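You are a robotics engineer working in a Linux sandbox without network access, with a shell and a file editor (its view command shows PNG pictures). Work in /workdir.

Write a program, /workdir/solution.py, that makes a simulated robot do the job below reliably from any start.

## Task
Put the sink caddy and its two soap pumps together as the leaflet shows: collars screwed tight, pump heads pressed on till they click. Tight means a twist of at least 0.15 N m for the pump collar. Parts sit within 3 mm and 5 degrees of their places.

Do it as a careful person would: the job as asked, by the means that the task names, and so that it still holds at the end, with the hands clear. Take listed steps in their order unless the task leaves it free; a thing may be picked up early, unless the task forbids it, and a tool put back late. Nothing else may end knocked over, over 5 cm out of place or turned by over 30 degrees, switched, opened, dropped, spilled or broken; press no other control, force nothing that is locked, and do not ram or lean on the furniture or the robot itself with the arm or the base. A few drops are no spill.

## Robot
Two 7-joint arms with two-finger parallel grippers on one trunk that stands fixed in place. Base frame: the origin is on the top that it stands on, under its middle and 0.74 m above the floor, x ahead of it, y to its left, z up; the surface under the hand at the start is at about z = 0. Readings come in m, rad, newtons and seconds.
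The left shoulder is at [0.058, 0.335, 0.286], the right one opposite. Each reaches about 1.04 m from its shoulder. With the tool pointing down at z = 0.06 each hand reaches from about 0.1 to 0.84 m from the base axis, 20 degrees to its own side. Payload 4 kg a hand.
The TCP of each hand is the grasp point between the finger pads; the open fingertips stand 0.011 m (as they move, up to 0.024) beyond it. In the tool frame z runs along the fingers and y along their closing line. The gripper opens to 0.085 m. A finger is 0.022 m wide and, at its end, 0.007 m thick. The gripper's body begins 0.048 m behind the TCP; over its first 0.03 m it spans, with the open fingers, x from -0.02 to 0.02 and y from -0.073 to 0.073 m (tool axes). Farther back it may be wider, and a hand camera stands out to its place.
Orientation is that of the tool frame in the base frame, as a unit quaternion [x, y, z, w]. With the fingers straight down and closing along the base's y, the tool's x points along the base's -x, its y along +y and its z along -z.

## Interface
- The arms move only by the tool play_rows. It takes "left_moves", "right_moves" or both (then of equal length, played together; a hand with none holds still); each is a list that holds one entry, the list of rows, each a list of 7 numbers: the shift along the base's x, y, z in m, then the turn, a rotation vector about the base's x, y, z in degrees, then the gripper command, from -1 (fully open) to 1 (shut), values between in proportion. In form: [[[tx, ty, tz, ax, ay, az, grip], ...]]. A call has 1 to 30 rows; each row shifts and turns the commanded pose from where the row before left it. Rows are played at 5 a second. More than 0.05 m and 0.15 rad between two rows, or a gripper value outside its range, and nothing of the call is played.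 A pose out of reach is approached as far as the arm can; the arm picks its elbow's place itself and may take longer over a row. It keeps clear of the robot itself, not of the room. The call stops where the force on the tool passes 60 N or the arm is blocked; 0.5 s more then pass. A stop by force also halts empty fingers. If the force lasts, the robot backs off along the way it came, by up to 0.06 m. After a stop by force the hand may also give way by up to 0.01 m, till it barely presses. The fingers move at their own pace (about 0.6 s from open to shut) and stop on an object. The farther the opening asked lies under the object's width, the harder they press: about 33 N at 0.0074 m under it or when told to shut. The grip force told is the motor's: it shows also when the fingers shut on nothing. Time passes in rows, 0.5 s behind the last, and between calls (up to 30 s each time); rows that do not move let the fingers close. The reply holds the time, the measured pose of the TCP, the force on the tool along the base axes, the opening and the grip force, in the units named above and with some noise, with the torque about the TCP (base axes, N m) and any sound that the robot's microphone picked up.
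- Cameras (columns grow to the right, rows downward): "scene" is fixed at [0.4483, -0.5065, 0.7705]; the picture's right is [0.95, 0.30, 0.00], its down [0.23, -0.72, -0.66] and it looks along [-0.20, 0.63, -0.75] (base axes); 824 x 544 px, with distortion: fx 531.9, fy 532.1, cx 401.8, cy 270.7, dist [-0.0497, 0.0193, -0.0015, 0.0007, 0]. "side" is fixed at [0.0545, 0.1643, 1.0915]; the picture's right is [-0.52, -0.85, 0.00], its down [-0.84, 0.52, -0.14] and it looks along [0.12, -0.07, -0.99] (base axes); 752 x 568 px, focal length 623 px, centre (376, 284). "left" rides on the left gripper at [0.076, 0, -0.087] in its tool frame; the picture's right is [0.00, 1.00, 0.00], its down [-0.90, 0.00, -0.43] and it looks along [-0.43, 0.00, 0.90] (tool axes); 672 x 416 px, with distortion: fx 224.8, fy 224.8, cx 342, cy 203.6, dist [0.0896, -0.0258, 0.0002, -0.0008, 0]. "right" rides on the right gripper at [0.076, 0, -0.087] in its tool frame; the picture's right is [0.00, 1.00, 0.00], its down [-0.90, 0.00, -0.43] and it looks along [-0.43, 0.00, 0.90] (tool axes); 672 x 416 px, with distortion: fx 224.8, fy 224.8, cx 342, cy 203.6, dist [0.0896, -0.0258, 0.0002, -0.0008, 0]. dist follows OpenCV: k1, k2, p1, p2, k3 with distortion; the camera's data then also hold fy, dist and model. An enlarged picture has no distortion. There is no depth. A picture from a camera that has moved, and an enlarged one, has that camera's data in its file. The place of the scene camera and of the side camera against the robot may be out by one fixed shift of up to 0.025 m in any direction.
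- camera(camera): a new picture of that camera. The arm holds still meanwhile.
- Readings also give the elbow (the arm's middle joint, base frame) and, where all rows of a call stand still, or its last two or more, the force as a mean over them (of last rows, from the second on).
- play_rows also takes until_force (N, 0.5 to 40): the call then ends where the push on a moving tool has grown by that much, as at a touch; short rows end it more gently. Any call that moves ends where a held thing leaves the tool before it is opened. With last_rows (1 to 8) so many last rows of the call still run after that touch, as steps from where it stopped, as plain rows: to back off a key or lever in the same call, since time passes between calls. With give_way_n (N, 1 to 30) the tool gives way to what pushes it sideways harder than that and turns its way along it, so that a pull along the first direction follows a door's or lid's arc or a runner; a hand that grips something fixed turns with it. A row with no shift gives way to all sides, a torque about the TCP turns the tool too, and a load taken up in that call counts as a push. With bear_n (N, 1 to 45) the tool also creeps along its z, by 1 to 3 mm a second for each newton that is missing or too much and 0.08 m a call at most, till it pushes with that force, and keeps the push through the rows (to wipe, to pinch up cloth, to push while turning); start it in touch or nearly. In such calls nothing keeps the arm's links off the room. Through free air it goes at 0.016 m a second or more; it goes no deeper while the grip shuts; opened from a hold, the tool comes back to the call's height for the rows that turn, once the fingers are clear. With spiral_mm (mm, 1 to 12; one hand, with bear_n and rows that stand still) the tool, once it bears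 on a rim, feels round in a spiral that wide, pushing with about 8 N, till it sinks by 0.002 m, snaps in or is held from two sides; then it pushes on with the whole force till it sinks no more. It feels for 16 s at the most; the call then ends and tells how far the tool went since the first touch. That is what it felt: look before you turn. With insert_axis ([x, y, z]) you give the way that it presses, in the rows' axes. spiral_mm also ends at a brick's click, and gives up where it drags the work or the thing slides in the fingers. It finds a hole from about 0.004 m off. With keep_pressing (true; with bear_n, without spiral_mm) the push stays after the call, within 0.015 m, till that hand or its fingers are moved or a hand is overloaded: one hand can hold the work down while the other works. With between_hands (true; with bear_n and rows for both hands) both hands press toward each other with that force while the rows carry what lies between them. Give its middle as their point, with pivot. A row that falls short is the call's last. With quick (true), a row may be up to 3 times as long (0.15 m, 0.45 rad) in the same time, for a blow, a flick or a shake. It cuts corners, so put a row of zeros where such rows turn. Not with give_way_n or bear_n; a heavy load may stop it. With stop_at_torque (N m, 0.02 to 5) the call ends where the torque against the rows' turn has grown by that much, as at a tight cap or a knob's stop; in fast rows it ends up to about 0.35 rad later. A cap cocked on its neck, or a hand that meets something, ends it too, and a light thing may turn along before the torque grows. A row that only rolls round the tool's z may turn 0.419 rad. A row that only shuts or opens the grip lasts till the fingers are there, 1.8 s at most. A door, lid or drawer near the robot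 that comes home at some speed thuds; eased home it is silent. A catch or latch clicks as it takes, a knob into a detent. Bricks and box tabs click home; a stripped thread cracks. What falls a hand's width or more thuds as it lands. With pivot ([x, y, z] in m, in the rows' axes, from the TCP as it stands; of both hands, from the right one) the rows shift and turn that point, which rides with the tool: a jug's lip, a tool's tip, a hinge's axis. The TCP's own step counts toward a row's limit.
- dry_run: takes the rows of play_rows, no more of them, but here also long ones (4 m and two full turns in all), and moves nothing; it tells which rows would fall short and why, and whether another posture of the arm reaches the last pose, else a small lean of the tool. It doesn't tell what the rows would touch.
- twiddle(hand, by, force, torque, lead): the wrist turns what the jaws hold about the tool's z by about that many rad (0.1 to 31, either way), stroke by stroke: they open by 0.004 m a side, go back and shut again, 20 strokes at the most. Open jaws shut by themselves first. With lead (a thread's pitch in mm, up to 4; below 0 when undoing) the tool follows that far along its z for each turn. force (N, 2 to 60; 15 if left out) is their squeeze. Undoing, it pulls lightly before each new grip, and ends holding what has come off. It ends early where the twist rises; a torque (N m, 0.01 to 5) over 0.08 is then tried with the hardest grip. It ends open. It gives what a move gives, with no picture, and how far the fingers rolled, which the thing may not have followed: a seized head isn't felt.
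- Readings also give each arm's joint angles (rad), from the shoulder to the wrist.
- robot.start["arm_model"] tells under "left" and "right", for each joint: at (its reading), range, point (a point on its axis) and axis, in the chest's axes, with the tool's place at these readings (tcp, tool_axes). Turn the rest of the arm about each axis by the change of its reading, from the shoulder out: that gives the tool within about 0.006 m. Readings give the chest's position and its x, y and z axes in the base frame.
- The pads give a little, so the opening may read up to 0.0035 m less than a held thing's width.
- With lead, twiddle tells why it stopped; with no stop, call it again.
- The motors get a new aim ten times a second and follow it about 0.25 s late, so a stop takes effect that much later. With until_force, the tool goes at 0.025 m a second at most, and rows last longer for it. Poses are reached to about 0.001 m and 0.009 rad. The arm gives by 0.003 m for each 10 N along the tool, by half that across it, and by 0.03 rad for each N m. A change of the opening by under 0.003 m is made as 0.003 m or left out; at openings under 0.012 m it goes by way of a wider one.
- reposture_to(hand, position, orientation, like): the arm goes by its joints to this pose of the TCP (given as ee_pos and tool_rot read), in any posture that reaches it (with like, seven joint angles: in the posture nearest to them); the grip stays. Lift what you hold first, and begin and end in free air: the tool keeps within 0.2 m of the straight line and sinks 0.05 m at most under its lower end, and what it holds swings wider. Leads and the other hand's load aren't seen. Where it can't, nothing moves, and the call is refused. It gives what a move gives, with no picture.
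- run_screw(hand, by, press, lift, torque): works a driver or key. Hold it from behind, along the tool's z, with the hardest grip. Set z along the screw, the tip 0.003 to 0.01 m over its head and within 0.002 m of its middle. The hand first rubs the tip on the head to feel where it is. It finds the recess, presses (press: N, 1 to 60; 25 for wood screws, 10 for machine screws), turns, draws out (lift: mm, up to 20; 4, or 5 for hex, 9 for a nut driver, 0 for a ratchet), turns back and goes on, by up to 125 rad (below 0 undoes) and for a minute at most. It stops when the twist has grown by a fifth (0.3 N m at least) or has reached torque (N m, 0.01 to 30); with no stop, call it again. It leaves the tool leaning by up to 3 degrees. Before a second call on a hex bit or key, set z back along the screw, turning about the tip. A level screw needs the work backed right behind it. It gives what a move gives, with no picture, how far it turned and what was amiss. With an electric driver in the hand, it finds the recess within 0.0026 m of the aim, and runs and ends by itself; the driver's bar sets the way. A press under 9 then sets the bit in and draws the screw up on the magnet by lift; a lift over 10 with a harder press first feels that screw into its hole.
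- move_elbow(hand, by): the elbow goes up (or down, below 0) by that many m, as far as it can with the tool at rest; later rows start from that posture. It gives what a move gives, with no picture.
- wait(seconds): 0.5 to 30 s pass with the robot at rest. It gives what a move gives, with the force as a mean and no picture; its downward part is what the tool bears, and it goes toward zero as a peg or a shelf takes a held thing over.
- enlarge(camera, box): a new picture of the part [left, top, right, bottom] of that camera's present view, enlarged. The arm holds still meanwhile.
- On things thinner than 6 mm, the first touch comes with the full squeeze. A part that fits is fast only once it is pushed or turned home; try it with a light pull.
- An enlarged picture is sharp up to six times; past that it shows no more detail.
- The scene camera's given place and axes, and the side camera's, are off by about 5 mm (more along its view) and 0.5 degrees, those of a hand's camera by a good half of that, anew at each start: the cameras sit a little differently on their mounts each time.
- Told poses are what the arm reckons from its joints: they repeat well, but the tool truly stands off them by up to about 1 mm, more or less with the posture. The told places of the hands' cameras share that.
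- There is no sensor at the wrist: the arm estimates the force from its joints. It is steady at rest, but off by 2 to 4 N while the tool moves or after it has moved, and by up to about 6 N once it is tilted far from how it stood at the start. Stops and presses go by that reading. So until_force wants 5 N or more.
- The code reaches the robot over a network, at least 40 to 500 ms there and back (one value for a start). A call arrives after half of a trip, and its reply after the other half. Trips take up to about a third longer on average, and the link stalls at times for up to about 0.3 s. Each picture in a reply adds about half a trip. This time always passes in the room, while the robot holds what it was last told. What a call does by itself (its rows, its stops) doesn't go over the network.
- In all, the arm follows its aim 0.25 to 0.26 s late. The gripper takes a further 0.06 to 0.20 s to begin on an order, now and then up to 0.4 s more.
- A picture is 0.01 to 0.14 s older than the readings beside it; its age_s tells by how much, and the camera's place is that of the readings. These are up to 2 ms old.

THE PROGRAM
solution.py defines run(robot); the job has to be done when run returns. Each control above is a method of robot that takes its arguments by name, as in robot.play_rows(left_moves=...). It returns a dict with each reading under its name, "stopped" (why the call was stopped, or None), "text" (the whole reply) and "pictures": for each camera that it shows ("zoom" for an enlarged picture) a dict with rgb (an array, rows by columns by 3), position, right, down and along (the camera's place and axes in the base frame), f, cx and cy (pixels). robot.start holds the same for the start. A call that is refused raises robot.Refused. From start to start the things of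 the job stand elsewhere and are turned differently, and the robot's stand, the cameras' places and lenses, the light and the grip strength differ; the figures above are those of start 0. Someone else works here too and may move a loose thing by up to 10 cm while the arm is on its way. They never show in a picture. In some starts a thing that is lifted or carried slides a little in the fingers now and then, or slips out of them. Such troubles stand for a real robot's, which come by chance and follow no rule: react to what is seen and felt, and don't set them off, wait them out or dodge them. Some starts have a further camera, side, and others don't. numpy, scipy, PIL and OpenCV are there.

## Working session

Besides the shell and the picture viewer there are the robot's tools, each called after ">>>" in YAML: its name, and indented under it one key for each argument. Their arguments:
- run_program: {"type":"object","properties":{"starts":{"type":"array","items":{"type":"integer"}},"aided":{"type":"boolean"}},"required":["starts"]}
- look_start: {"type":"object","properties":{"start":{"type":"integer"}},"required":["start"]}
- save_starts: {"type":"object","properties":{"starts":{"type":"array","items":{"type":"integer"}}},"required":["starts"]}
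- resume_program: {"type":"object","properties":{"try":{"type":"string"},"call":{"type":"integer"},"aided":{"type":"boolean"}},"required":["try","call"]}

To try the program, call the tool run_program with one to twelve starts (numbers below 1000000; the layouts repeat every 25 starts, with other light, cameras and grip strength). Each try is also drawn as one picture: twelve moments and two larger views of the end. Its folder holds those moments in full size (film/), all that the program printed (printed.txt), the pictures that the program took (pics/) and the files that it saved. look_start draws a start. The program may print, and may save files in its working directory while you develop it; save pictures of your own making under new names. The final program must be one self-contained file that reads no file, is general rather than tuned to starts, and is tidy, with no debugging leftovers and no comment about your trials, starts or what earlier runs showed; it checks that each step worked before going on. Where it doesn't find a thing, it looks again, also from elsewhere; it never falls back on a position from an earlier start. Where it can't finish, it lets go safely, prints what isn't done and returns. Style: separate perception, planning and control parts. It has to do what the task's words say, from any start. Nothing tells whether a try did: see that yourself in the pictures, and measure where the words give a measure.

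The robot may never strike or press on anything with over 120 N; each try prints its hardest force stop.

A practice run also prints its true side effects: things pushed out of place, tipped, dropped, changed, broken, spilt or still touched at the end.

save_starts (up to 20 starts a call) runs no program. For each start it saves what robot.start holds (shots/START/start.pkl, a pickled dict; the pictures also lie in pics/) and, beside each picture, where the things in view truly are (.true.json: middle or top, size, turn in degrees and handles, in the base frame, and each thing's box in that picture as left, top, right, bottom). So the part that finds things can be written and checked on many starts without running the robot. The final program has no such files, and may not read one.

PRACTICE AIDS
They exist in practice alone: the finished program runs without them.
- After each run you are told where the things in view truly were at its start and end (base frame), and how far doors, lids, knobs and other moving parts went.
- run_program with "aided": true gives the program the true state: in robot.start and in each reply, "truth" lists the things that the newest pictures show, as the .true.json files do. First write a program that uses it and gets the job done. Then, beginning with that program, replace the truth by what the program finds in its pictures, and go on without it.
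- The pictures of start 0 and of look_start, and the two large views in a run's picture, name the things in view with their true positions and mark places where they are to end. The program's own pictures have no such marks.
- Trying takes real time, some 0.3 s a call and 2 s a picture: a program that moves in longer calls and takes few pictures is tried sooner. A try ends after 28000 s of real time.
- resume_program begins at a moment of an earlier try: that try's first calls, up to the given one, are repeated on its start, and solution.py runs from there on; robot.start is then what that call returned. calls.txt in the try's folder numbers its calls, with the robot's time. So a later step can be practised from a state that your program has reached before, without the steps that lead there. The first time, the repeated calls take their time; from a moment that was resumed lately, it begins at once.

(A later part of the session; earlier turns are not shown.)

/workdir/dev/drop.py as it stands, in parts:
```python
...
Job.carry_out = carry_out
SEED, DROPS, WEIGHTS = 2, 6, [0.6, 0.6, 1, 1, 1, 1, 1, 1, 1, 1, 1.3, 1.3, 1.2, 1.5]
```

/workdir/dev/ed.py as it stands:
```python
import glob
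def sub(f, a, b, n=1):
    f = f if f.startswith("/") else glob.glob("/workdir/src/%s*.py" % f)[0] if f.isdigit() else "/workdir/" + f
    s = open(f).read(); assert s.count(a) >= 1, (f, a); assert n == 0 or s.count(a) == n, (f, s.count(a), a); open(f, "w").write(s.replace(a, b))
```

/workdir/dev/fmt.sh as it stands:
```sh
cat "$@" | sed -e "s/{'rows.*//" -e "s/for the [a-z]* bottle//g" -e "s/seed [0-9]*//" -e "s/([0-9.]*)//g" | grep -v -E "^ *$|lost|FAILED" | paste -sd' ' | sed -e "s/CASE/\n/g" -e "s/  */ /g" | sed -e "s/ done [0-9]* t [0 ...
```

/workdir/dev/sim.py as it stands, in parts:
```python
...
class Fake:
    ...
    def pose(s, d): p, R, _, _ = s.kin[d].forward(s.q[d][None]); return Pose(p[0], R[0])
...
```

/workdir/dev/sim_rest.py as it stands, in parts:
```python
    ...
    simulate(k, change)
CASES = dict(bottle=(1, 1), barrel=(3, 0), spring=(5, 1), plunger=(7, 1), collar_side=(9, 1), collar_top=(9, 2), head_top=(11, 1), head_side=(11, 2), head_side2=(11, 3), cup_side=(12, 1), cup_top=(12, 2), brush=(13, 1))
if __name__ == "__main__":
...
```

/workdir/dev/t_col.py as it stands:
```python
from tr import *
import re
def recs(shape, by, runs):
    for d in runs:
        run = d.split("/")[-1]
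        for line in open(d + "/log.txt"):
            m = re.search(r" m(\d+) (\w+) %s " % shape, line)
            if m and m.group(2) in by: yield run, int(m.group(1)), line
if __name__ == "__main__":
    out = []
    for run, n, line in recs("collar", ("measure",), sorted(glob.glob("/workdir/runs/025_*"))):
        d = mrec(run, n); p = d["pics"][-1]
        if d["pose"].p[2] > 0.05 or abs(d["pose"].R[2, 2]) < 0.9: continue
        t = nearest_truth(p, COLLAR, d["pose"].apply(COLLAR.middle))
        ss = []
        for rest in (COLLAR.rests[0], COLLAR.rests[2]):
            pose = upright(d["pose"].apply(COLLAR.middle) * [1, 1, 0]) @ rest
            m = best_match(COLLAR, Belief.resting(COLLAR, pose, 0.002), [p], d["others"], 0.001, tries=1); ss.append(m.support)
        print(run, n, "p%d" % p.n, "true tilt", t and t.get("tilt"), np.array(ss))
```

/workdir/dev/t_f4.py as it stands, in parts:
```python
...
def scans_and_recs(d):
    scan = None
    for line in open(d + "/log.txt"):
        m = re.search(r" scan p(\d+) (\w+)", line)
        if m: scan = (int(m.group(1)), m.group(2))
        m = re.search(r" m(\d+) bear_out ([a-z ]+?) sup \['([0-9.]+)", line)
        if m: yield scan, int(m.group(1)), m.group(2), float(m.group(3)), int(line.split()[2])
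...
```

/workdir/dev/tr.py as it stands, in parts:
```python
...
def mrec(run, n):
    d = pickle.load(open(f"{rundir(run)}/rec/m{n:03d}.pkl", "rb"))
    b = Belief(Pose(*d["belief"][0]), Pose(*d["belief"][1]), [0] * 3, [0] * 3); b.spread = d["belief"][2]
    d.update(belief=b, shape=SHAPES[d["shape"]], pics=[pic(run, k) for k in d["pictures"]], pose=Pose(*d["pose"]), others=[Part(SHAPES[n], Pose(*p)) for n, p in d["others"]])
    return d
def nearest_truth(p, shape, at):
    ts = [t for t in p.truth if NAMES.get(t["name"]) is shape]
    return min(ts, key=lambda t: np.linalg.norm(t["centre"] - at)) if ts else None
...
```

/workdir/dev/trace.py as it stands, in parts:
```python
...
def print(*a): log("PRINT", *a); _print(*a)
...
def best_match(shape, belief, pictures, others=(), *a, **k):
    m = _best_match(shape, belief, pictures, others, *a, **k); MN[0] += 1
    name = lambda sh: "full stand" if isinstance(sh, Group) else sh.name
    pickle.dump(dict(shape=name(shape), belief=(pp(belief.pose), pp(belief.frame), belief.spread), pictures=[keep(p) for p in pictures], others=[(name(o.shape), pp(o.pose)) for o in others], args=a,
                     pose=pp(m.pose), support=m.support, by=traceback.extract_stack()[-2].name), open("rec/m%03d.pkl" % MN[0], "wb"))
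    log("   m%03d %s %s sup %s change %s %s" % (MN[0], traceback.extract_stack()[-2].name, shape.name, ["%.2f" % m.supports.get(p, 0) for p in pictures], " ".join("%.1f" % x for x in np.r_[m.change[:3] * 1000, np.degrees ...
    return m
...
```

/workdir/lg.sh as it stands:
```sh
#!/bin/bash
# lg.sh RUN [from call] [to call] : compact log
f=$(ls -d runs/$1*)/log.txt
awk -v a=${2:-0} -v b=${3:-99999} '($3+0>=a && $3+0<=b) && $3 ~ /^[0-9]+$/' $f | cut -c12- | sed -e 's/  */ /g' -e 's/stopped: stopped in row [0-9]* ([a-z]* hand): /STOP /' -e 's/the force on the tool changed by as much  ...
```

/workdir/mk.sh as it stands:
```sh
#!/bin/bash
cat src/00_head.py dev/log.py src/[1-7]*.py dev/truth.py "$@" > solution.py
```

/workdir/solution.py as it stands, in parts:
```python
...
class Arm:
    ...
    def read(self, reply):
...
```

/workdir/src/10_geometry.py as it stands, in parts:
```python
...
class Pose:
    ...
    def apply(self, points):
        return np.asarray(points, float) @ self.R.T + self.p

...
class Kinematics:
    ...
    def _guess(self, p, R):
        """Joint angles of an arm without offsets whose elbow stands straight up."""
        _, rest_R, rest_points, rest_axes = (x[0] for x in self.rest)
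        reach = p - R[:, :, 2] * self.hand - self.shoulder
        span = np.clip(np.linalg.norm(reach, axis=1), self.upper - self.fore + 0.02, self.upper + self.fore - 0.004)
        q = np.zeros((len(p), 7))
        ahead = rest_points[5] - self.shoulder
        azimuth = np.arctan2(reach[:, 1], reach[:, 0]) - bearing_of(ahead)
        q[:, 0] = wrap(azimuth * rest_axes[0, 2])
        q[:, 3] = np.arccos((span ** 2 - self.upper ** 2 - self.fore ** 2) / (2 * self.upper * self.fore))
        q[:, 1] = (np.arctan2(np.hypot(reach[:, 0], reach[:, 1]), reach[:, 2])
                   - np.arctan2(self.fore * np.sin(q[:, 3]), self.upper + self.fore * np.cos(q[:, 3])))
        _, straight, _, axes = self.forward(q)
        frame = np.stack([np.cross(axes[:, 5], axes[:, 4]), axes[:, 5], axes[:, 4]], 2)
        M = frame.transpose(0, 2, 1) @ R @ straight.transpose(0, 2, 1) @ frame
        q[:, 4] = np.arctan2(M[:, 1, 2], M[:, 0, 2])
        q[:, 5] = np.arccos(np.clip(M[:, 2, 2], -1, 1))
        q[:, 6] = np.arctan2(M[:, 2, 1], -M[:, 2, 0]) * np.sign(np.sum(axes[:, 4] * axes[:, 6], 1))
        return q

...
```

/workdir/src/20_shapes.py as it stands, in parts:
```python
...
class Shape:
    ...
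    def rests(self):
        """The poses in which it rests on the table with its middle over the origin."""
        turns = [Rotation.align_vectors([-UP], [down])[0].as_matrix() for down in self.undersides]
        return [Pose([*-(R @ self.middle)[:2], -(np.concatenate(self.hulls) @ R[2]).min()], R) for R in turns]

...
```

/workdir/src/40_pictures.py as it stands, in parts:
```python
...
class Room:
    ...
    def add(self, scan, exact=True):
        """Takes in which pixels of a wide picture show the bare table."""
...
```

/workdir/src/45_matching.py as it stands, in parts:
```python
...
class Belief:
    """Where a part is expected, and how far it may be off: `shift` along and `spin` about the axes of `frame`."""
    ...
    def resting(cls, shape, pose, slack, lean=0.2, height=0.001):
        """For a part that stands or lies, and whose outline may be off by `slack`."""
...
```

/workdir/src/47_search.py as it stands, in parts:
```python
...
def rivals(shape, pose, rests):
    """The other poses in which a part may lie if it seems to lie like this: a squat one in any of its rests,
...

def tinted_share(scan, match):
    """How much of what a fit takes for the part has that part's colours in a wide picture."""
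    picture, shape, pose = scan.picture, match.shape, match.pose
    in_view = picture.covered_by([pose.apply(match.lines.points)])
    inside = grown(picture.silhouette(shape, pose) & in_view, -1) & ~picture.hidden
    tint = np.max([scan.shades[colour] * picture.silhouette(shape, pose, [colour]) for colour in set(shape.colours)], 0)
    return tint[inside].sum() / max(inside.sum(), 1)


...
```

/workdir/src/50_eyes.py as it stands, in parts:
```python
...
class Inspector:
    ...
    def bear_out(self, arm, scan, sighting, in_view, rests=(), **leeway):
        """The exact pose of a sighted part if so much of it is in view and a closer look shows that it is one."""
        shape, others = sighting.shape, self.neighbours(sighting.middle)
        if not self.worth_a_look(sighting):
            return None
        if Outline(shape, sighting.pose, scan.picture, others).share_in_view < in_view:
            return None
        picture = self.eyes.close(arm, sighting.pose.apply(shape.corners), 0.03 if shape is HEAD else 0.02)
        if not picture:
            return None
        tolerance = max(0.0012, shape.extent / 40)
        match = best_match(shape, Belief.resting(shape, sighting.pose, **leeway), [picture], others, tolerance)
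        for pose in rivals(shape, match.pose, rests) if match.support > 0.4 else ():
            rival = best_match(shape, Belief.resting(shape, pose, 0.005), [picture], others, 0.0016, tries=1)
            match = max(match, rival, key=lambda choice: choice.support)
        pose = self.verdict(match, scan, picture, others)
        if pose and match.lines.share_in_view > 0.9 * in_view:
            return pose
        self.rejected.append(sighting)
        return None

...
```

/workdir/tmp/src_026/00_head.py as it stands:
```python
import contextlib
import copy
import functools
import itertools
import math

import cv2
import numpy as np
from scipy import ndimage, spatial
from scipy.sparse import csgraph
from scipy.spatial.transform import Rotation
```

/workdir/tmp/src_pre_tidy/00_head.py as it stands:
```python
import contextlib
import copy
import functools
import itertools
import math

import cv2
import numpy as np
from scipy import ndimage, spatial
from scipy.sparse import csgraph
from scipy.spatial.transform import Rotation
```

View /workdir/tmp/m1.png

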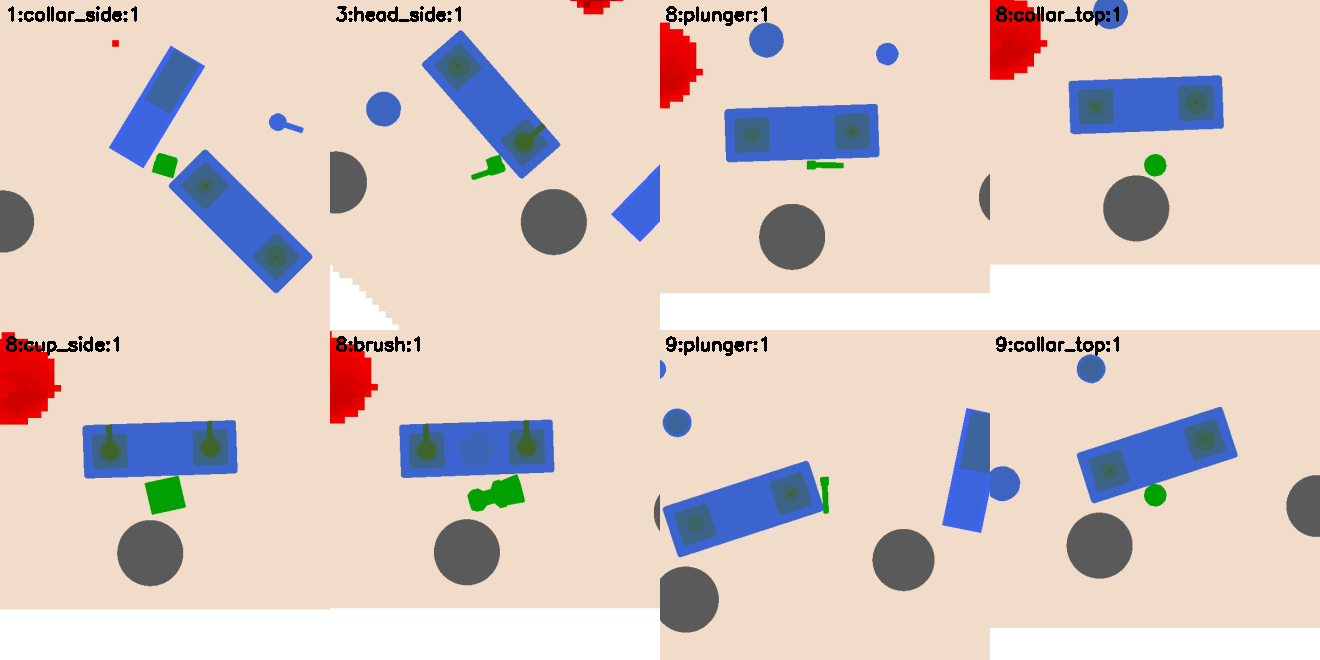

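```bash
cd /workdir/dev; export OMP_NUM_THREADS=1; pkill -f t_tight.py; python3 - <<'E'
from ed import sub
sub("10", "_, rest_R, rest_points, rest_axes = (x[0] for x in self.rest)", "_, _, rest_points, rest_axes = (x[0] for x in self.rest)")
sub("dev/drop.py", "SEED, DROPS, WEIGHTS = 2, 6,", "SEED, DROPS, WEIGHTS = 2, 4,")
E
cat t_ver.py | head -30; (timeout 500 python3 sim.py 5 > ../tmp/s1.txt 2>&1 &); timeout 300 python3 t_ver.py 0 | tail -12; cat ../tmp/s1.txt | cut -c1-200
```

```text
"""replay bear_out's decisions on recorded pictures with the present code"""
from t_f4 import *
class E:
    def close(s, *a, **k): return s.p
    def scan(s): pass
tot = {}
for dd in sorted(glob.glob("/workdir/runs/025_*"))[int(sys.argv[1])::2]:
    run = dd.split("/")[-1]; seen = set()
    for scan, n, name, sup, call in scans_and_recs(dd):
        d = mrec(run, n); shape, p = d["shape"], d["pics"][-1]
        if p.n in seen: continue
        seen.add(p.n)
        if sup < 0.4 or name in ("stand",): continue
        ins = Inspector(E(), World([], None, d["others"])); ins.eyes.p = p; ins.worth_a_look = lambda s: True; ins.neighbours = lambda *a: d["others"]
        seat = d["belief"].spread[2] > 0.002; fallen = call > 110
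        lee = dict(slack=0.002, lean=1.5, height=0.003) if seat else dict(slack=max(0.005, shape.extent / 14))
        pose = ins.bear_out(None, scan_of(run, *scan), Sighting(shape, d["belief"].pose), 0.12 if seat else 0.6, () if seat else shape.rests if fallen else shape.rests[:1], **lee)
        mid = (pose or d["pose"]).apply(shape.middle); t = nearest_truth(p, shape, mid); err = np.linalg.norm(t["centre"] - mid) if t else 9
        near = err < (0.016 if shape is HEAD else 0.006); right = near and pose is not None and abs(t.get("tilt", 0) - math.degrees(pose.lean)) < 20
        kind = "ok" if right else "FALSE" if pose else "missed" if near else "rejected"; tot[kind] = tot.get(kind, 0) + 1
        if kind in ("FALSE", "missed"): print(kind, run[-2:], "m%d" % n, name, "was %.2f" % sup, "err %.0f" % (1000 * err), "tilt", t and t.get("tilt"), pose and "%.0f" % math.degrees(pose.lean), "seat" * int(seat), flush=True)
print(tot)
missed 50 m170 collar was 0.56 err 1 tilt 180 None 
FALSE 52 m84 spring was 0.75 err 1 tilt 180 0 
FALSE 52 m335 plunger was 0.52 err 358 tilt 93 92 
FALSE 58 m150 head was 0.69 err 16 tilt 0 28 
{'rejected': 20, 'ok': 102, 'missed': 1, 'FALSE': 3}
5 done 14 t 828 cpu 38 {'rows': 0, 'repost': 40} parked 2
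    ambe:r0(0.7) +ambe:r0(0.1) gree:r0(0.3) +gree:r0(0.2) barr:l15(0.9) +barr:l15(1.0) barr:l15(0.6) +barr:l15(0.9) spri:l0(0.2) +spri:l0(1.0) spri:r15(0.9) +spri:r15(0.8) plun:l0(1.3) +plun:l0(0.7) p
```

```bash
cd /workdir/dev; export OMP_NUM_THREADS=1; cat > t_nose.py <<'E'
"""upright against nose-down on recorded close pictures of loose heads"""
from t_f4 import *
for dd in sorted(glob.glob("/workdir/runs/02[56]_*"))[int(sys.argv[1])::2]:
    run = dd.split("/")[-1]; seen = set()
    for scan, n, name, sup, call in scans_and_recs(dd):
        if name != "head" or sup < 0.45: continue
        d = mrec(run, n); shape, p = d["shape"], d["pics"][-1]
        if p.n in seen or d["pose"].p[2] > 0.05: continue
        seen.add(p.n); mid = d["pose"].apply(shape.middle); t = nearest_truth(p, shape, mid)
        if not t or np.linalg.norm(t["centre"] - mid) > 0.025 or t.get("tilt", 0) > 40 or (call < 110 and len(seen) > 1): continue
        out = []
        for rest in (shape.rests[0], shape.rests[4]):
            out.append(max(best_match(shape, Belief.resting(shape, q, 0.005), [p], d["others"], 0.0016, tries=1).support for q in rivals(shape, d["pose"], [rest])))
        print(run, n, "true tilt", t.get("tilt"), "upright %.2f nose %.2f" % tuple(out), flush=True)
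E
python3 t_nose.py 0 > ../tmp/n0.txt & python3 t_nose.py 1 > ../tmp/n1.txt; wait; cat ../tmp/n0.txt ../tmp/n1.txt
```

```text
025_start50 9 true tilt 0 upright 0.74 nose 0.42
025_start52 12 true tilt 0 upright 0.77 nose 0.36
025_start54 32 true tilt 0 upright 0.73 nose 0.52
025_start56 30 true tilt 0 upright 0.82 nose 0.49
025_start58 10 true tilt 0 upright 0.82 nose 0.46
025_start58 150 true tilt 0 upright 0.72 nose 0.74
025_start58 210 true tilt 0 upright 0.76 nose 0.49
025_start60 30 true tilt 0 upright 0.73 nose 0.40
026_start75 13 true tilt 0 upright 0.79 nose 0.37
026_start77 28 true tilt 0 upright 0.88 nose 0.46
026_start79 28 true tilt 0 upright 0.78 nose 0.55
026_start81 31 true tilt 0 upright 0.82 nose 0.46
026_start83 13 true tilt 0 upright 0.85 nose 0.47
026_start85 29 true tilt 0 upright 0.81 nose 0.46
026_start85 276 true tilt 0 upright 0.82 nose 0.50
026_start85 327 true tilt 0 upright 0.83 nose 0.72
025_start51 10 true tilt 0 upright 0.84 nose 0.46
025_start53 36 true tilt 0 upright 0.78 nose 0.39
025_start53 389 true tilt 0 upright 0.76 nose 0.65
025_start55 24 true tilt 0 upright 0.65 nose 0.49
025_start55 215 true tilt 0 upright 0.82 nose 0.59
025_start57 27 true tilt 0 upright 0.81 nose 0.71
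025_start59 13 true tilt 0 upright 0.68 nose 0.50
025_start61 33 true tilt 0 upright 0.78 nose 0.48
026_start76 14 true tilt 0 upright 0.81 nose 0.52
026_start78 31 true tilt 0 upright 0.81 nose 0.58
026_start78 181 true tilt 27 upright 0.46 nose 0.73
026_start78 248 true tilt 27 upright 0.63 nose 0.78
026_start78 370 true tilt 27 upright 0.63 nose 0.79
026_start80 29 true tilt 0 upright 0.84 nose 0.56
026_start80 371 true tilt 0 upright 0.77 nose 0.38
026_start80 431 true tilt 27 upright 0.58 nose 0.68
026_start82 33 true tilt 0 upright 0.77 nose 0.40
026_start84 13 true tilt 0 upright 0.81 nose 0.54
026_start84 245 true tilt 0 upright 0.83 nose 0.49
026_start86 34 true tilt 0 upright 0.74 nose 0.47
```

```bash
cd /workdir/dev; export OMP_NUM_THREADS=1; python3 - <<'E'
from ed import sub
sub("50", "match = max(match, rival, key=lambda choice: choice.support)", "match = max(match, rival, key=credit)")
sub("47", '''def tinted_share(scan, match):''', '''def credit(match):
    """A fit's support, less a little for a head on its nose, which from some sides looks like a standing one."""
    return match.support - 0.05 * (0.3 < match.pose.lean < 0.7)


def tinted_share(scan, match):''')
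sub("dev/sim_rest.py", "head_side2=(11, 3),", "head_side2=(11, 3), head_nose=(11, 4),")
E
(python3 sim_rest.py head_nose 0 1 3 > ../tmp/s2.txt 2>&1 &) ; python3 sim_rest.py head_top,head_side 0 5 > ../tmp/s3.txt 2>&1; sleep 20; bash fmt.sh ../tmp/s2.txt ../tmp/s3.txt
```

```text
 0 head rest 4 [0.446 0.061] gap 0.011 OK 0 c10 head:l14 +head:l-15 
 1 head rest 4 [ 0.2 -0.799] gap 0.100 OK 1 c8 cadd:r-15 +cadd:r-15 head:r-13 +head:r15 
 3 head rest 4 [0.2 0.018] gap 0.019 OK 3 c11 head:l-43 +head:l-15 
 0 head rest 1 [0.433 0.113] gap 0.009 PUSHED OK 0 c20 head:r17 head:r0 +head:r0 head:l60 +head:l-37 head:l-38 +head:l45 head:r0 +head:r0 
 5 head rest 1 [-0.085 0.067] gap 0.012 PUSHED OK 5 c29 head:r-32 head:l-25 +head:l-25 head:l60 +head:l-37 head:l38 +head:l-45 head:r0 +head:r0 
 0 head rest 2 [0.446 0.061] gap 0.013 OK 0 c10 head:r8 +head:r8 head:l53 +head:l-30 head:l0 +head:l0 
 5 head rest 2 [-0.085 0.067] gap 0.041 OK 5 c11 head:l-44 +head:l-44 head:r-38 +head:r45 head:r0 +head:r0
```

```bash
cd /workdir; ./mk.sh dev/trace.py dev/drop.py; rm -rf tmp/src_027; cp -r src tmp/src_027; python3 -c "import ast;ast.parse(open('solution.py').read())"; pgrep -fa "python3" | head; df -h /workdir | tail -1
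```

```text
/dev/vda        252G   11G   71G  14% /
```

>>> run_program:
  starts: [100,101,102,103,104,105,106,107]
  aided: true

```text
start 100: the program ran to its end; ended at 918 s after 588 calls; force stops 0; side effects: none; picture: runs/027_start100/film.png
truly, at the start (base frame, m): sink caddy middle [0.3, 0.078, 0.018], turned -168.0 degrees; amber soap bottle middle [0.216, 0.221, 0.052], turned -105.0 degrees; pump barrel middle [0.224, -0.188, 0.072], turned 153.0 degrees; pump spring middle [0.14, 0.229, 0.013], turned -145.0 degrees; pump plunger middle [0.143, -0.147, 0.041], turned 153.0 degrees; green soap bottle middle [0.311, -0.231, 0.052], turned -24.0 degrees; pump barrel middle [0.184, -0.168, 0.072], turned 153.0 degrees; pump spring middle [0.415, -0.238, 0.013], turned 7.0 degrees; pump plunger middle [0.108, -0.129, 0.041], turned 153.0 degrees; brush cup middle [0.207, 0.382, 0.024], turned 62.0 degrees; pot brush middle [0.374, 0.276, 0.041], turned 76.0 degrees; pump collar middle [0.296, 0.287, 0.015], turned 55.0 degrees; pump head middle [0.368, 0.349, 0.012], turned -153.0 degrees; pump collar middle [0.098, 0.074, 0.015], turned -171.0 degrees; pump head middle [0.492, -0.011, 0.012], turned -60.0 degrees; thumb nut middle [0.385, 0.546, 0.008], turned 180.0 degrees
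truly, at the end (base frame, m): sink caddy middle [0.3, 0.078, 0.018], turned -168.0 degrees; amber soap bottle middle [0.375, 0.093, 0.06], turned -78.0 degrees; pump barrel middle [0.227, 0.063, 0.072], turned 120.0 degrees; pump spring middle [0.228, 0.064, 0.095], turned -149.0 degrees; pump plunger middle [0.374, 0.093, 0.135], turned 153.0 degrees; green soap bottle middle [0.226, 0.063, 0.06], turned -78.0 degrees; pump barrel middle [0.374, 0.093, 0.071], turned 151.0 degrees; pump spring middle [0.374, 0.093, 0.095], turned -2.0 degrees; pump plunger middle [0.11, -0.124, 0.041], turned 179.0 degrees; brush cup middle [0.301, 0.078, 0.032], turned -46.0 degrees; pot brush middle [0.3, 0.078, 0.053], turned 68.0 degrees; pump collar middle [0.375, 0.093, 0.114], turned 42.0 degrees; pump head middle [0.368, 0.349, 0.012], turned -153.0 degrees; pump collar middle [0.098, 0.074, 0.015], turned -171.0 degrees; pump head middle [0.371, 0.106, 0.161], turned -168.0 degrees; impeller middle [0.264, 0.69, 0.013], turned 180.0 degrees
Setback: the barrel slipped out of the left hand.
Setback: the plunger slipped out of the left hand.
Setback: the plunger is not where it was.
Setback: the plunger is not where it was.
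Setback: no hand can get at the plunger for the green bottle.
FAILED plunger for the green bottle
All steps are done.

start 101: the program ran to its end; ended at 1623 s after 962 calls; force stops 0; side effects: none; picture: runs/027_start101/film.png
truly, at the start (base frame, m): sink caddy middle [0.315, -0.424, 0.018], turned 178.0 degrees; amber soap bottle middle [0.377, -0.204, 0.052], turned 5.0 degrees; pump barrel middle [0.29, -0.597, 0.072], turned 149.0 degrees; pump spring middle [0.224, -0.11, 0.013], turned 17.0 degrees; pump plunger middle [0.213, -0.551, 0.041], turned 149.0 degrees; green soap bottle middle [0.155, -0.843, 0.052], turned 154.0 degrees; pump barrel middle [0.253, -0.574, 0.072], turned 149.0 degrees; pump spring middle [0.434, -0.597, 0.013], turned 100.0 degrees; pump plunger middle [0.179, -0.53, 0.041], turned 149.0 degrees; brush cup middle [0.023, -0.222, 0.024], turned 119.0 degrees; pot brush middle [0.148, -0.251, 0.041], turned 95.0 degrees; pump collar middle [0.306, -0.238, 0.015], turned -88.0 degrees; pump head middle [0.499, -0.453, 0.012], turned 133.0 degrees; pump collar middle [0.295, -0.681, 0.015], turned 76.0 degrees; pump head middle [0.206, -0.759, 0.012], turned -19.0 degrees; leaflet middle [0.551, -0.082, 0.133], turned -86.0 degrees
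truly, at the end (base frame, m): sink caddy middle [0.38, -0.43, 0.018], turned 105.0 degrees; amber soap bottle middle [0.4, -0.504, 0.06], turned 14.0 degrees; pump barrel middle [0.401, -0.504, 0.071], turned 142.0 degrees; pump spring middle [0.361, -0.357, 0.095], turned 35.0 degrees; pump plunger middle [0.401, -0.504, 0.135], turned 146.0 degrees; green soap bottle middle [0.361, -0.356, 0.06], turned -164.0 degrees; pump barrel middle [0.361, -0.356, 0.071], turned 152.0 degrees; pump spring middle [0.402, -0.504, 0.095], turned 115.0 degrees; pump plunger middle [0.361, -0.356, 0.135], turned 94.0 degrees; brush cup middle [0.38, -0.43, 0.032], turned 77.0 degrees; pot brush middle [0.307, -0.069, 0.021], turned -125.0 degrees; pump collar middle [0.361, -0.356, 0.114], turned 78.0 degrees; pump head middle [0.375, -0.352, 0.161], turned 105.0 degrees; pump collar middle [0.4, -0.504, 0.114], turned 62.0 degrees; pump head middle [0.414, -0.5, 0.161], turned 105.0 degrees; fan grille middle [0.244, 0.802, 0.015], turned -75.0 degrees
Setback: the amber bottle slipped out of the right hand.
Setback: the plunger slipped out of the right hand.
Setback: the plunger slipped out of the left hand.
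Setback: the collar slipped out of the right hand.
Setback: the collar is not where it was.
Setback: the brush slipped out of the left hand.
Setback: the brush has swung in the fingers.
Setback: the cup is not where it was.
Setback: the cup is not where it was.
Setback: no hand can get at the cup.
FAILED cup
All steps are done.

start 102: the program ran to its end; ended at 1077 s after 789 calls; force stops 0; side effects: caddy spring on the floor; picture: runs/027_start102/film.png
truly, at the start (base frame, m): sink caddy middle [0.364, -0.418, 0.018], turned 1.0 degrees; amber soap bottle middle [0.149, -0.45, 0.052], turned 160.0 degrees; pump barrel middle [0.348, -0.68, 0.072], turned -158.0 degrees; pump spring middle [0.375, -0.341, 0.013], turned 36.0 degrees; pump plunger middle [0.264, -0.713, 0.041], turned -158.0 degrees; green soap bottle middle [0.111, -0.569, 0.052], turned -135.0 degrees; pump barrel middle [0.307, -0.696, 0.072], turned -158.0 degrees; pump spring middle [0.216, -0.987, 0.013], turned -50.0 degrees; pump plunger middle [0.227, -0.728, 0.041], turned -158.0 degrees; brush cup middle [0.411, -0.188, 0.024], turned 47.0 degrees; pot brush middle [0.185, -0.356, 0.041], turned -145.0 degrees; pump collar middle [0.297, -0.515, 0.015], turned 21.0 degrees; pump head middle [0.235, -0.587, 0.012], turned 58.0 degrees; pump collar middle [0.437, -0.542, 0.015], turned 102.0 degrees; pump head middle [0.356, -0.574, 0.012], turned -80.0 degrees; thumb nut middle [0.385, 0.046, 0.008], turned 180.0 degrees
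truly, at the end (base frame, m): sink caddy middle [0.364, -0.418, 0.018], turned 1.0 degrees; amber soap bottle middle [0.439, -0.416, 0.06], turned 91.0 degrees; pump barrel middle [0.439, -0.415, 0.072], turned -159.0 degrees; pump spring middle [0.287, -0.42, 0.095], turned -28.0 degrees; pump plunger middle [0.231, -0.241, 0.005], turned -115.0 degrees; green soap bottle middle [0.288, -0.42, 0.06], turned -178.0 degrees; pump barrel middle [0.287, -0.42, 0.072], turned -178.0 degrees; pump spring middle [0.185, 0.35, -0.734], turned 2.0 degrees; pump plunger middle [0.287, -0.224, 0.005], turned -74.0 degrees; brush cup middle [0.411, -0.188, 0.024], turned 47.0 degrees; pot brush middle [0.185, -0.356, 0.041], turned -145.0 degrees; pump collar middle [0.297, -0.515, 0.015], turned 21.0 degrees; pump head middle [0.261, -0.647, 0.012], turned -143.0 degrees; pump collar middle [0.437, -0.542, 0.015], turned 102.0 degrees; pump head middle [0.356, -0.574, 0.012], turned -80.0 degrees; drip stand middle [0.286, -0.704, 0.038], turned -68.0 degrees
Setback: the green bottle slipped out of the right hand.
Setback: the barrel slipped out of the right hand.
Setback: the spring slipped out of the right hand.
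Setback: not found: spring.
FAILED spring for the amber bottle
Setback: the plunger slipped out of the right hand.
Setback: the barrel is not where it was.
Setback: the barrel is not where it was.
Setback: not found: barrel.
FAILED plunger for the green bottle
CRASH, see log
Cannot go on: min() iterable argument is empty.
Not done: barrel for the green bottle, cup, brush

start 103: the program ran to its end; ended at 1275 s after 805 calls; force stops 0; side effects: none; picture: runs/027_start103/film.png
truly, at the start (base frame, m): sink caddy middle [0.178, 0.095, 0.018], turned -139.0 degrees; amber soap bottle middle [0.274, 0.028, 0.052], turned -159.0 degrees; pump barrel middle [0.102, -0.218, 0.072], turned 135.0 degrees; pump spring middle [0.297, 0.262, 0.013], turned 130.0 degrees; pump plunger middle [0.038, -0.155, 0.041], turned 135.0 degrees; green soap bottle middle [-0.141, 0.018, 0.052], turned 85.0 degrees; pump barrel middle [0.071, -0.187, 0.072], turned 135.0 degrees; pump spring middle [0.135, -0.124, 0.013], turned -89.0 degrees; pump plunger middle [0.01, -0.127, 0.041], turned 135.0 degrees; brush cup middle [0.171, 0.258, 0.024], turned 63.0 degrees; pot brush middle [0.515, 0.256, 0.041], turned 94.0 degrees; pump collar middle [0.377, 0.221, 0.015], turned 112.0 degrees; pump head middle [0.286, -0.136, 0.012], turned -92.0 degrees; pump collar middle [0.054, 0.114, 0.015], turned 164.0 degrees; pump head middle [0.213, -0.045, 0.012], turned -155.0 degrees; leaflet middle [0.54, -0.003, 0.133], turned -143.0 degrees
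truly, at the end (base frame, m): sink caddy middle [0.178, 0.096, 0.018], turned -138.0 degrees; amber soap bottle middle [0.121, 0.046, 0.06], turned 133.0 degrees; pump barrel middle [0.235, 0.146, 0.072], turned 101.0 degrees; pump spring middle [0.121, 0.046, 0.095], turned 149.0 degrees; pump plunger middle [0.235, 0.145, 0.135], turned 29.0 degrees; green soap bottle middle [0.235, 0.146, 0.06], turned 131.0 degrees; pump barrel middle [0.121, 0.046, 0.071], turned 34.0 degrees; pump spring middle [0.235, 0.146, 0.095], turned -18.0 degrees; pump plunger middle [0.121, 0.046, 0.135], turned 135.0 degrees; brush cup middle [0.178, 0.095, 0.032], turned 71.0 degrees; pot brush middle [-0.016, 0.163, 0.041], turned -152.0 degrees; pump collar middle [0.121, 0.046, 0.114], turned 142.0 degrees; pump head middle [0.286, -0.136, 0.012], turned -92.0 degrees; pump collar middle [0.048, 0.064, 0.017], turned -70.0 degrees; pump head middle [0.13, 0.036, 0.161], turned 42.0 degrees
Setback: the barrel slipped out of the left hand.
Setback: the spring slipped out of the left hand.
Setback: the collar slipped out of the right hand.
Setback: no hand can get at the collar for the green bottle.
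FAILED collar for the green bottle
Setback: the cup slipped out of the right hand.
Setback: the cup is not where it was.
Setback: the cup is not where it was.
Setback: no hand can get at the cup.
FAILED cup
All steps are done.

start 104: the program ran to its end; ended at 1145 s after 767 calls; force stops 0; side effects: none; picture: runs/027_start104/film.png
truly, at the start (base frame, m): sink caddy middle [0.31, 0.284, 0.018], turned -74.0 degrees; amber soap bottle middle [0.381, 0.105, 0.052], turned -119.0 degrees; pump barrel middle [0.233, -0.125, 0.072], turned 152.0 degrees; pump spring middle [0.253, 0.479, 0.013], turned 77.0 degrees; pump plunger middle [0.153, -0.083, 0.041], turned 152.0 degrees; green soap bottle middle [0.283, -0.28, 0.052], turned 38.0 degrees; pump barrel middle [0.194, -0.105, 0.072], turned 152.0 degrees; pump spring middle [0.255, 0.002, 0.013], turned -25.0 degrees; pump plunger middle [0.118, -0.064, 0.041], turned 152.0 degrees; brush cup middle [0.16, 0.285, 0.024], turned -126.0 degrees; pot brush middle [0.387, 0.576, 0.041], turned 57.0 degrees; pump collar middle [0.086, 0.238, 0.015], turned -93.0 degrees; pump head middle [0.161, 0.113, 0.012], turned -72.0 degrees; pump collar middle [0.247, 0.077, 0.015], turned 16.0 degrees; pump head middle [0.441, -0.095, 0.012], turned 130.0 degrees; thumb nut middle [0.385, 0.646, 0.008], turned 180.0 degrees
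truly, at the end (base frame, m): sink caddy middle [0.31, 0.284, 0.018], turned -74.0 degrees; amber soap bottle middle [0.289, 0.356, 0.06], turned -75.0 degrees; pump barrel middle [0.29, 0.356, 0.072], turned 175.0 degrees; pump plunger middle [0.153, -0.083, 0.041], turned 152.0 degrees; green soap bottle middle [0.331, 0.211, 0.06], turned 105.0 degrees; pump barrel middle [0.331, 0.212, 0.072], turned 163.0 degrees; pump spring middle [0.325, 0.282, 0.014], turned -120.0 degrees; pump plunger middle [0.169, 0.459, 0.027], turned -160.0 degrees; brush cup middle [0.16, 0.285, 0.024], turned -126.0 degrees; pot brush middle [0.387, 0.576, 0.041], turned 57.0 degrees; pump collar middle [0.086, 0.238, 0.015], turned -93.0 degrees; pump head middle [0.161, 0.113, 0.012], turned -72.0 degrees; pump collar middle [0.247, 0.077, 0.015], turned 16.0 degrees; pump head middle [0.441, -0.095, 0.012], turned 130.0 degrees; impeller middle [0.264, 0.79, 0.013], turned 180.0 degrees; grease filter middle [0.265, 0.615, 0.009], turned 180.0 degrees
truly, parts that move: window handle turns from 0 (shut) to 90 (open) degrees: 0 at the start, 0 to 0 on the way, 0 at the end
Setback: the green bottle slipped out of the left hand.
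Setback: the barrel slipped out of the left hand.
Setback: the barrel slipped out of the left hand.
Setback: the spring slipped out of the left hand.
Setback: there is no spring under the plunger for the amber bottle.
Setback: not found: spring.
FAILED plunger for the amber bottle
CRASH, see log
Cannot go on: min() iterable argument is empty.
Not done: spring for the amber bottle, plunger for the green bottle, collar for the green bottle, head for the green bottle, cup, brush

start 105: the program ran to its end; ended at 2446 s after 1308 calls; force stops 0; side effects: caddy brush on the floor; vent impeller was pushed out of place; picture: runs/027_start105/film.png
truly, at the start (base frame, m): sink caddy middle [0.316, 0.165, 0.018], turned -127.0 degrees; amber soap bottle middle [0.208, -0.031, 0.052], turned 114.0 degrees; pump barrel middle [0.158, -0.162, 0.072], turned 134.0 degrees; pump spring middle [0.522, 0.351, 0.013], turned -12.0 degrees; pump plunger middle [0.095, -0.097, 0.041], turned 134.0 degrees; green soap bottle middle [0.001, 0.112, 0.052], turned 110.0 degrees; pump barrel middle [0.127, -0.13, 0.072], turned 134.0 degrees; pump spring middle [-0.085, 0.128, 0.013], turned -31.0 degrees; pump plunger middle [0.067, -0.069, 0.041], turned 134.0 degrees; brush cup middle [0.607, 0.276, 0.024], turned -174.0 degrees; pot brush middle [0.239, 0.443, 0.041], turned -83.0 degrees; pump collar middle [0.113, 0.226, 0.015], turned -45.0 degrees; pump head middle [0.206, 0.193, 0.012], turned -21.0 degrees; pump collar middle [0.03, -0.175, 0.015], turned 169.0 degrees; pump head middle [-0.259, 0.007, 0.012], turned -80.0 degrees; grease filter middle [0.552, 0.46, 0.009], turned 135.0 degrees
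truly, at the end (base frame, m): sink caddy middle [0.316, 0.165, 0.018], turned -127.0 degrees; amber soap bottle middle [0.27, 0.105, 0.06], turned 142.0 degrees; pump barrel middle [0.363, 0.225, 0.071], turned 27.0 degrees; pump spring middle [0.269, 0.105, 0.095], turned -14.0 degrees; pump plunger middle [0.27, 0.105, 0.135], turned 144.0 degrees; green soap bottle middle [0.363, 0.226, 0.06], turned 144.0 degrees; pump barrel middle [0.27, 0.105, 0.071], turned -123.0 degrees; pump spring middle [0.363, 0.225, 0.095], turned -63.0 degrees; pump plunger middle [0.363, 0.225, 0.135], turned 133.0 degrees; brush cup middle [0.316, 0.165, 0.032], turned 138.0 degrees; pot brush middle [0.197, 1.112, -0.719], turned 178.0 degrees; pump collar middle [0.27, 0.105, 0.114], turned -86.0 degrees; pump head middle [0.413, 0.269, 0.009], turned 125.0 degrees; pump collar middle [0.363, 0.226, 0.114], turned 110.0 degrees; pump head middle [0.283, 0.098, 0.161], turned 64.0 degrees
Setback: the barrel slipped out of the left hand.
Setback: the barrel slipped out of the left hand.
Setback: the fingers did not close on the collar.
Setback: the collar is not where it was.
Setback: the head slipped out of the right hand.
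Setback: the fingers did not close on the head.
Setback: the head is not where it was.
Setback: the fingers did not close on the head.
Setback: the fingers did not close on the head.
Setback: the head is not where it was.
FAILED head for the green bottle
Setback: the brush slipped out of the left hand.
Setback: the fingers did not close on the brush.
Setback: the fingers did not close on the brush.
Setback: the brush is not where it was.
Setback: the fingers did not close on the brush.
FAILED brush
All steps are done.

start 106: the program ran to its end; ended at 2007 s after 1369 calls; force stops 0; side effects: caddy collar on the floor; picture: runs/027_start106/film.png
truly, at the start (base frame, m): sink caddy middle [0.332, -0.539, 0.018], turned -175.0 degrees; amber soap bottle middle [0.021, -0.55, 0.052], turned 22.0 degrees; pump barrel middle [0.328, -0.671, 0.072], turned -176.0 degrees; pump spring middle [0.422, -0.329, 0.013], turned -76.0 degrees; pump plunger middle [0.238, -0.677, 0.041], turned -176.0 degrees; green soap bottle middle [0.43, -0.732, 0.052], turned 80.0 degrees; pump barrel middle [0.284, -0.674, 0.072], turned -176.0 degrees; pump spring middle [0.47, -0.89, 0.013], turned 145.0 degrees; pump plunger middle [0.198, -0.68, 0.041], turned -176.0 degrees; brush cup middle [0.315, -0.358, 0.024], turned -85.0 degrees; pot brush middle [0.194, -0.308, 0.041], turned -174.0 degrees; pump collar middle [0.399, -0.437, 0.015], turned 110.0 degrees; pump head middle [0.207, -0.429, 0.012], turned 177.0 degrees; pump collar middle [0.031, -0.421, 0.015], turned 54.0 degrees; pump head middle [0.249, -0.79, 0.012], turned 170.0 degrees; drip stand middle [0.262, -0.676, 0.038], turned -86.0 degrees
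truly, at the end (base frame, m): sink caddy middle [0.332, -0.539, 0.018], turned -175.0 degrees; amber soap bottle middle [0.408, -0.533, 0.06], turned 5.0 degrees; pump barrel middle [0.408, -0.534, 0.071], turned -171.0 degrees; pump spring middle [0.257, -0.545, 0.095], turned 6.0 degrees; pump plunger middle [0.258, -0.546, 0.135], turned -105.0 degrees; green soap bottle middle [0.257, -0.546, 0.06], turned 95.0 degrees; pump barrel middle [0.257, -0.545, 0.072], turned -175.0 degrees; pump spring middle [0.407, -0.534, 0.095], turned 130.0 degrees; pump plunger middle [0.408, -0.532, 0.135], turned 172.0 degrees; brush cup middle [0.332, -0.54, 0.032], turned -46.0 degrees; pot brush middle [0.333, -0.541, 0.053], turned 102.0 degrees; pump collar middle [0.408, -0.533, 0.114], turned 64.0 degrees; pump head middle [0.406, -0.517, 0.16], turned -174.0 degrees; pump head middle [0.406, -0.445, 0.012], turned 164.0 degrees; drip stand middle [0.262, -0.676, 0.038], turned -86.0 degrees; fan grille middle [0.244, 0.702, 0.015], turned -75.0 degrees
truly, parts that move: window handle turns from 0 (shut) to 90 (open) degrees: 0 at the start, 0 to 0 on the way, 0 at the end
Setback: the collar slipped out of the right hand.
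Setback: the collar is not where it was.
Setback: not found: collar.
FAILED collar for the green bottle
Setback: the head slipped out of the right hand.
Setback: the cup is not where it was.
Setback: the cup slipped out of the left hand.
All steps are done.

start 107: the program ran to its end; ended at 1410 s after 971 calls; force stops 2, the hardest at 69 N; side effects: none; picture: runs/027_start107/film.png
truly, at the start (base frame, m): sink caddy middle [0.214, -0.307, 0.018], turned -108.0 degrees; amber soap bottle middle [0.337, -0.374, 0.052], turned 165.0 degrees; pump barrel middle [0.297, -0.525, 0.072], turned 161.0 degrees; pump spring middle [0.157, -0.097, 0.013], turned 133.0 degrees; pump plunger middle [0.211, -0.496, 0.041], turned 161.0 degrees; green soap bottle middle [0.379, -0.711, 0.052], turned 77.0 degrees; pump barrel middle [0.255, -0.511, 0.072], turned 161.0 degrees; pump spring middle [0.036, -0.794, 0.013], turned 108.0 degrees; pump plunger middle [0.173, -0.483, 0.041], turned 161.0 degrees; brush cup middle [0.361, 0.029, 0.024], turned -99.0 degrees; pot brush middle [0.39, -0.214, 0.041], turned 39.0 degrees; pump collar middle [0.237, 0.009, 0.015], turned 151.0 degrees; pump head middle [0.266, -0.627, 0.012], turned -164.0 degrees; pump collar middle [0.366, -0.488, 0.015], turned 98.0 degrees; pump head middle [0.038, -0.439, 0.012], turned 169.0 degrees; leaflet middle [0.568, -0.14, 0.133], turned -93.0 degrees
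truly, at the end (base frame, m): sink caddy middle [0.16, -0.691, 0.018], turned 135.0 degrees; amber soap bottle middle [0.214, -0.746, 0.06], turned 135.0 degrees; pump barrel middle [0.214, -0.746, 0.071], turned 164.0 degrees; pump spring middle [0.106, -0.636, 0.095], turned -167.0 degrees; green soap bottle middle [0.107, -0.637, 0.06], turned 45.0 degrees; pump barrel middle [0.106, -0.637, 0.071], turned 157.0 degrees; pump spring middle [0.215, -0.747, 0.095], turned 104.0 degrees; pump plunger middle [0.107, -0.637, 0.135], turned 146.0 degrees; brush cup middle [0.161, -0.692, 0.032], turned -107.0 degrees; pot brush middle [0.161, -0.691, 0.053], turned 79.0 degrees; pump collar middle [0.107, -0.637, 0.114], turned -16.0 degrees; pump head middle [0.223, -0.736, 0.161], turned 135.0 degrees; pump collar middle [0.214, -0.746, 0.114], turned 62.0 degrees; pump head middle [0.117, -0.628, 0.161], turned 134.0 degrees; fan housing middle [0.24, 0.668, 0.042], turned -90.0 degrees; fan grille middle [0.244, 0.902, 0.015], turned -75.0 degrees
Setback: the spring slipped out of the right hand.
Setback: the right arm was stopped on its way: stopped (right hand): the force on the tool passed its limit at 69 N (the readings are from after the stop); the commanded pose is now the measured one.
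Setback: the right arm was stopped: stopped in row 22 (right hand): the force on the tool passed its limit at 60 N (the readings are from after the stop); the commanded pose is now the measured one.
Setback: the right arm was stopped: stopped in row 3 (right hand): the held thing left the tool; the commanded pose is now the measured one.
Setback: the plunger slipped out of the right hand.
Setback: the plunger slipped out of the right hand.
Setback: the collar slipped out of the right hand.
Setback: the fingers did not close on the collar.
Setback: the collar is not where it was.
All steps are done.
```

```bash
cd /workdir; for s in 100 101 102 103 104 105 106 107; do grep -a "rss" runs/027_start$s/log.txt | tail -1; done; W=190 ./lg.sh 027_start107 | grep -n "Setback\|DROP" | head; 
```

```text
 1324   68  549   862 STEP brush rss 356 MB
 2505  140  948  1595 STEP cup rss 348 MB
    import resource; log("STEP", step.name, "rss %d MB" % (resource.getrusage(0).ru_maxrss // 1024)); return old(self, step)
 2062  117  789  1232 STEP cup rss 349 MB
    import resource; log("STEP", step.name, "rss %d MB" % (resource.getrusage(0).ru_maxrss // 1024)); return old(self, step)
 3671  354 1285  2394 STEP brush rss 386 MB
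 3428  402 1332  1957 STEP brush rss 426 MB
 2301  114  930  1346 STEP brush rss 349 MB
288: 392 482 DROP spring [ 0.1262 -0.6087 0.1825]
291: 396 486 PRINT Setback: the spring slipped out of the right hand.
305: 410 507 PRINT Setback: the right arm was stopped on its way: stopped (right hand): the force on the tool passed its limit at 69 N (the readings are from after the stop); the commanded pose 
309: 411 512 PRINT Setback: the right arm was STOP the force on the tool passed its limit at 60 N (the readings are from after the stop); the commanded pose is now the measured one.
313: 412 513 PRINT Setback: the right arm was STOP the held thing left the tool; the commanded pose is now the measured one.
329: 455 571 DROP plunger [ 0.1651 -0.4837 0.1376]
332: 459 575 PRINT Setback: the plunger slipped out of the right hand.
362: 513 644 DROP plunger [ 0.4018 -0.468 0.0687]
365: 517 648 PRINT Setback: the plunger slipped out of the right hand.
404: 596 760 DROP collar [ 0.3625 -0.4879 0.0864]
```

```bash
cd /workdir; W=200 ./lg.sh 027_start107 385 460 | cut -c1-220; sed -n '405,416p' runs/027_start107/calls.txt | cut -c1-400
```

```text
 386 465 grip spring 0.0116
 388 468 dock put spring right [ 0.1064 -0.637 0.1132] tilt 0 cost 1.0
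 392 482 HEARD ['heard: thud']
 392 482 DROP spring [ 0.1262 -0.6087 0.1825]
 395 484 TRUTH pump spring [ 0.214 -0.747 0.095] 0
 396 486 SHUT right play_rows 0.0232 0.0 [ 0.1264 -0.6088 0.2213] [ 0.1264 -0.6088 0.2213] [0.0, 1.4, 1.0] t: 485.7
 396 486 PRINT Setback: the spring slipped out of the right hand.
 401 492 scan p176 right [ 0.106 -0.6367 0.2209]
 402 492 m212 bear_out spring sup ['0.44'] change 3.0 0.9 0.1 -0.0 0.1 9.2 err 104.6 -32.3 -88.9 yaw 0.0 tilt 90.1/0
 403 492 m213 bear_out spring sup ['0.64'] change -0.7 -2.7 -0.1 0.0 0.1 -41.6 err 59.5 134.7 -89.0 yaw 0.0 tilt 90.1/0
 403 492 verdict spring sup 0.64 tint 0.85 REJECTED
 404 492 m214 bear_out spring sup ['0.65'] change 3.9 2.5 0.1 -0.0 0.0 0.0 err -194.6 391.2 -81.9 yaw 0.0 tilt 0.0/0
 404 492 verdict spring sup 0.65 tint 1.00 REJECTED
 406 495 scan p180 right [ 0.2508 -0.6589 0.3412]
 408 497 m215 bear_out spring sup ['0.78'] change -1.8 -0.6 0.0 -0.0 -0.7 -3.3 true tilt 90 centre err [ 1.1577 -0.5086 -0.1991]
 408 497 carved 19 (array([1., 0., 0.]), np.float64(0.6900000000000002))
 408 497 STEP spring for the green bottle rss 349 MB
 409 499 dock get spring right [ 0.6739 -0.6492 0.0057] tilt 44 cost 2.6
 410 507 reposture dq 2.49 extra -0.9 off-like 0.30
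 410 507 stopped: stopped (right hand): the force on the tool passed its limit at 69 N (the readings are fro {'hand': 'right', 'position': [0.6430408006662578, -0.6474735212007067, 0.16033902451439316
 410 507 PRINT Setback: the right arm was stopped on its way: stopped (right hand): the force on the tool passed its limit at 69 N (the readings are from after the stop); the commanded pose is now the
 410 507 STEP spring for the green bottle rss 349 MB
 410 507 dock get spring right [ 0.6739 -0.6492 0.0057] tilt -44 cost 3.1
 411 512 STOP the force on the tool passed its limit at 60 N (the readin {} [ 0.6297 -0.6487 0.1848] F [-9.4, 0.6, 2.6]
 411 512 PRINT Setback: the right arm was STOP the force on the tool passed its limit at 60 N (the readings are from after the stop); the commanded pose is now the measured one.
 411 512 STEP spring for the green bottle rss 349 MB
 411 512 dock get spring right [ 0.6739 -0.6492 0.0057] tilt 44 cost 3.2
 412 513 STOP the held thing left the tool; the commanded pose is now the {} [ 0.6228 -0.6495 0.1811] F [-5.9, -0.6, 0.1]
 412 513 PRINT Setback: the right arm was STOP the held thing left the tool; the commanded pose is now the measured one.
 412 513 STEP spring for the green bottle rss 349 MB
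 412 513 dock get spring right [ 0.6739 -0.6492 0.0057] tilt -44 cost 3.4
 415 516 m216 measure spring sup ['0.76'] change -0.8 -0.9 -0.4 0.0 -0.1 -1.3 true tilt 90 centre err [ 1.9864 0.3025 -0.6117]
 418 519 m217 measure spring sup ['0.66', '1.02'] change -1.3 0.6 0.2 0.0 -0.7 1.0 true tilt 90 centre err [ 3.2738 -0.3529 -0.451 ]
 423 526 grip spring 0.0116
 425 529 dock put spring right [ 0.1064 -0.637 0.1132] tilt 45 cost 2.0
 427 537 route right 3 off 0.05
 431 540 m218 measure barrel sup ['0.78'] change 0.5 0.1 0.2 -0.0 -0.8 0.0 err 0.3 0.2 -0.9 yaw 0.0 tilt 0.1/0
 434 542 m219 measure barrel sup ['0.78', '0.82'] change 0.0 0.1 -0.1 0.1 -0.1 0.0 err 0.2 0.1 -1.0 yaw 0.0 tilt 0.1/0
 441 552 confirm spring for the green bottle [0. 0. 0.] yaw 0.0
 441 552 STEP plunger for the amber bottle rss 349 MB
 442 555 dock get plunger right [ 0.173 -0.4825 0.0141] tilt 15 cost 2.4
 445 559 m220 measure plunger sup ['0.84'] change 0.5 -0.6 -0.1 -0.1 -0.1 -0.0 err 0.7 0.1 0.0 yaw 0.0 tilt 0.1/0
 448 561 m221 measure plunger sup ['0.78', '0.86'] change 0.0 -0.1 0.8 -0.0 0.1 -0.0 err 0.7 0.2 0.9 yaw 0.0 tilt 0.2/0
 453 568 grip plunger 0.0081
 455 571 DROP plunger [ 0.1651 -0.4837 0.1376]
 458 573 TRUTH pump plunger [ 0.375 -0.468 0.005] 93
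 459 575 SHUT right play_rows 0.0197 0.0 [ 0.1781 -0.4843 0.1918] [ 0.1781 -0.4843 0.1918] [0.3, 1.9, 0.0] t: 574.6
 459 575 PRINT Setback: the plunger slipped out of the right hand.
405 495.0 s play_rows
406 495.1 s camera
407 496.8 s wait
408 496.9 s enlarge
409 499.3 s play_rows
410 506.6 s reposture_to
411 511.8 s play_rows
412 513.1 s play_rows
413 515.4 s play_rows
414 516.5 s wait
415 516.5 s enlarge
416 518.3 s play_rows
```

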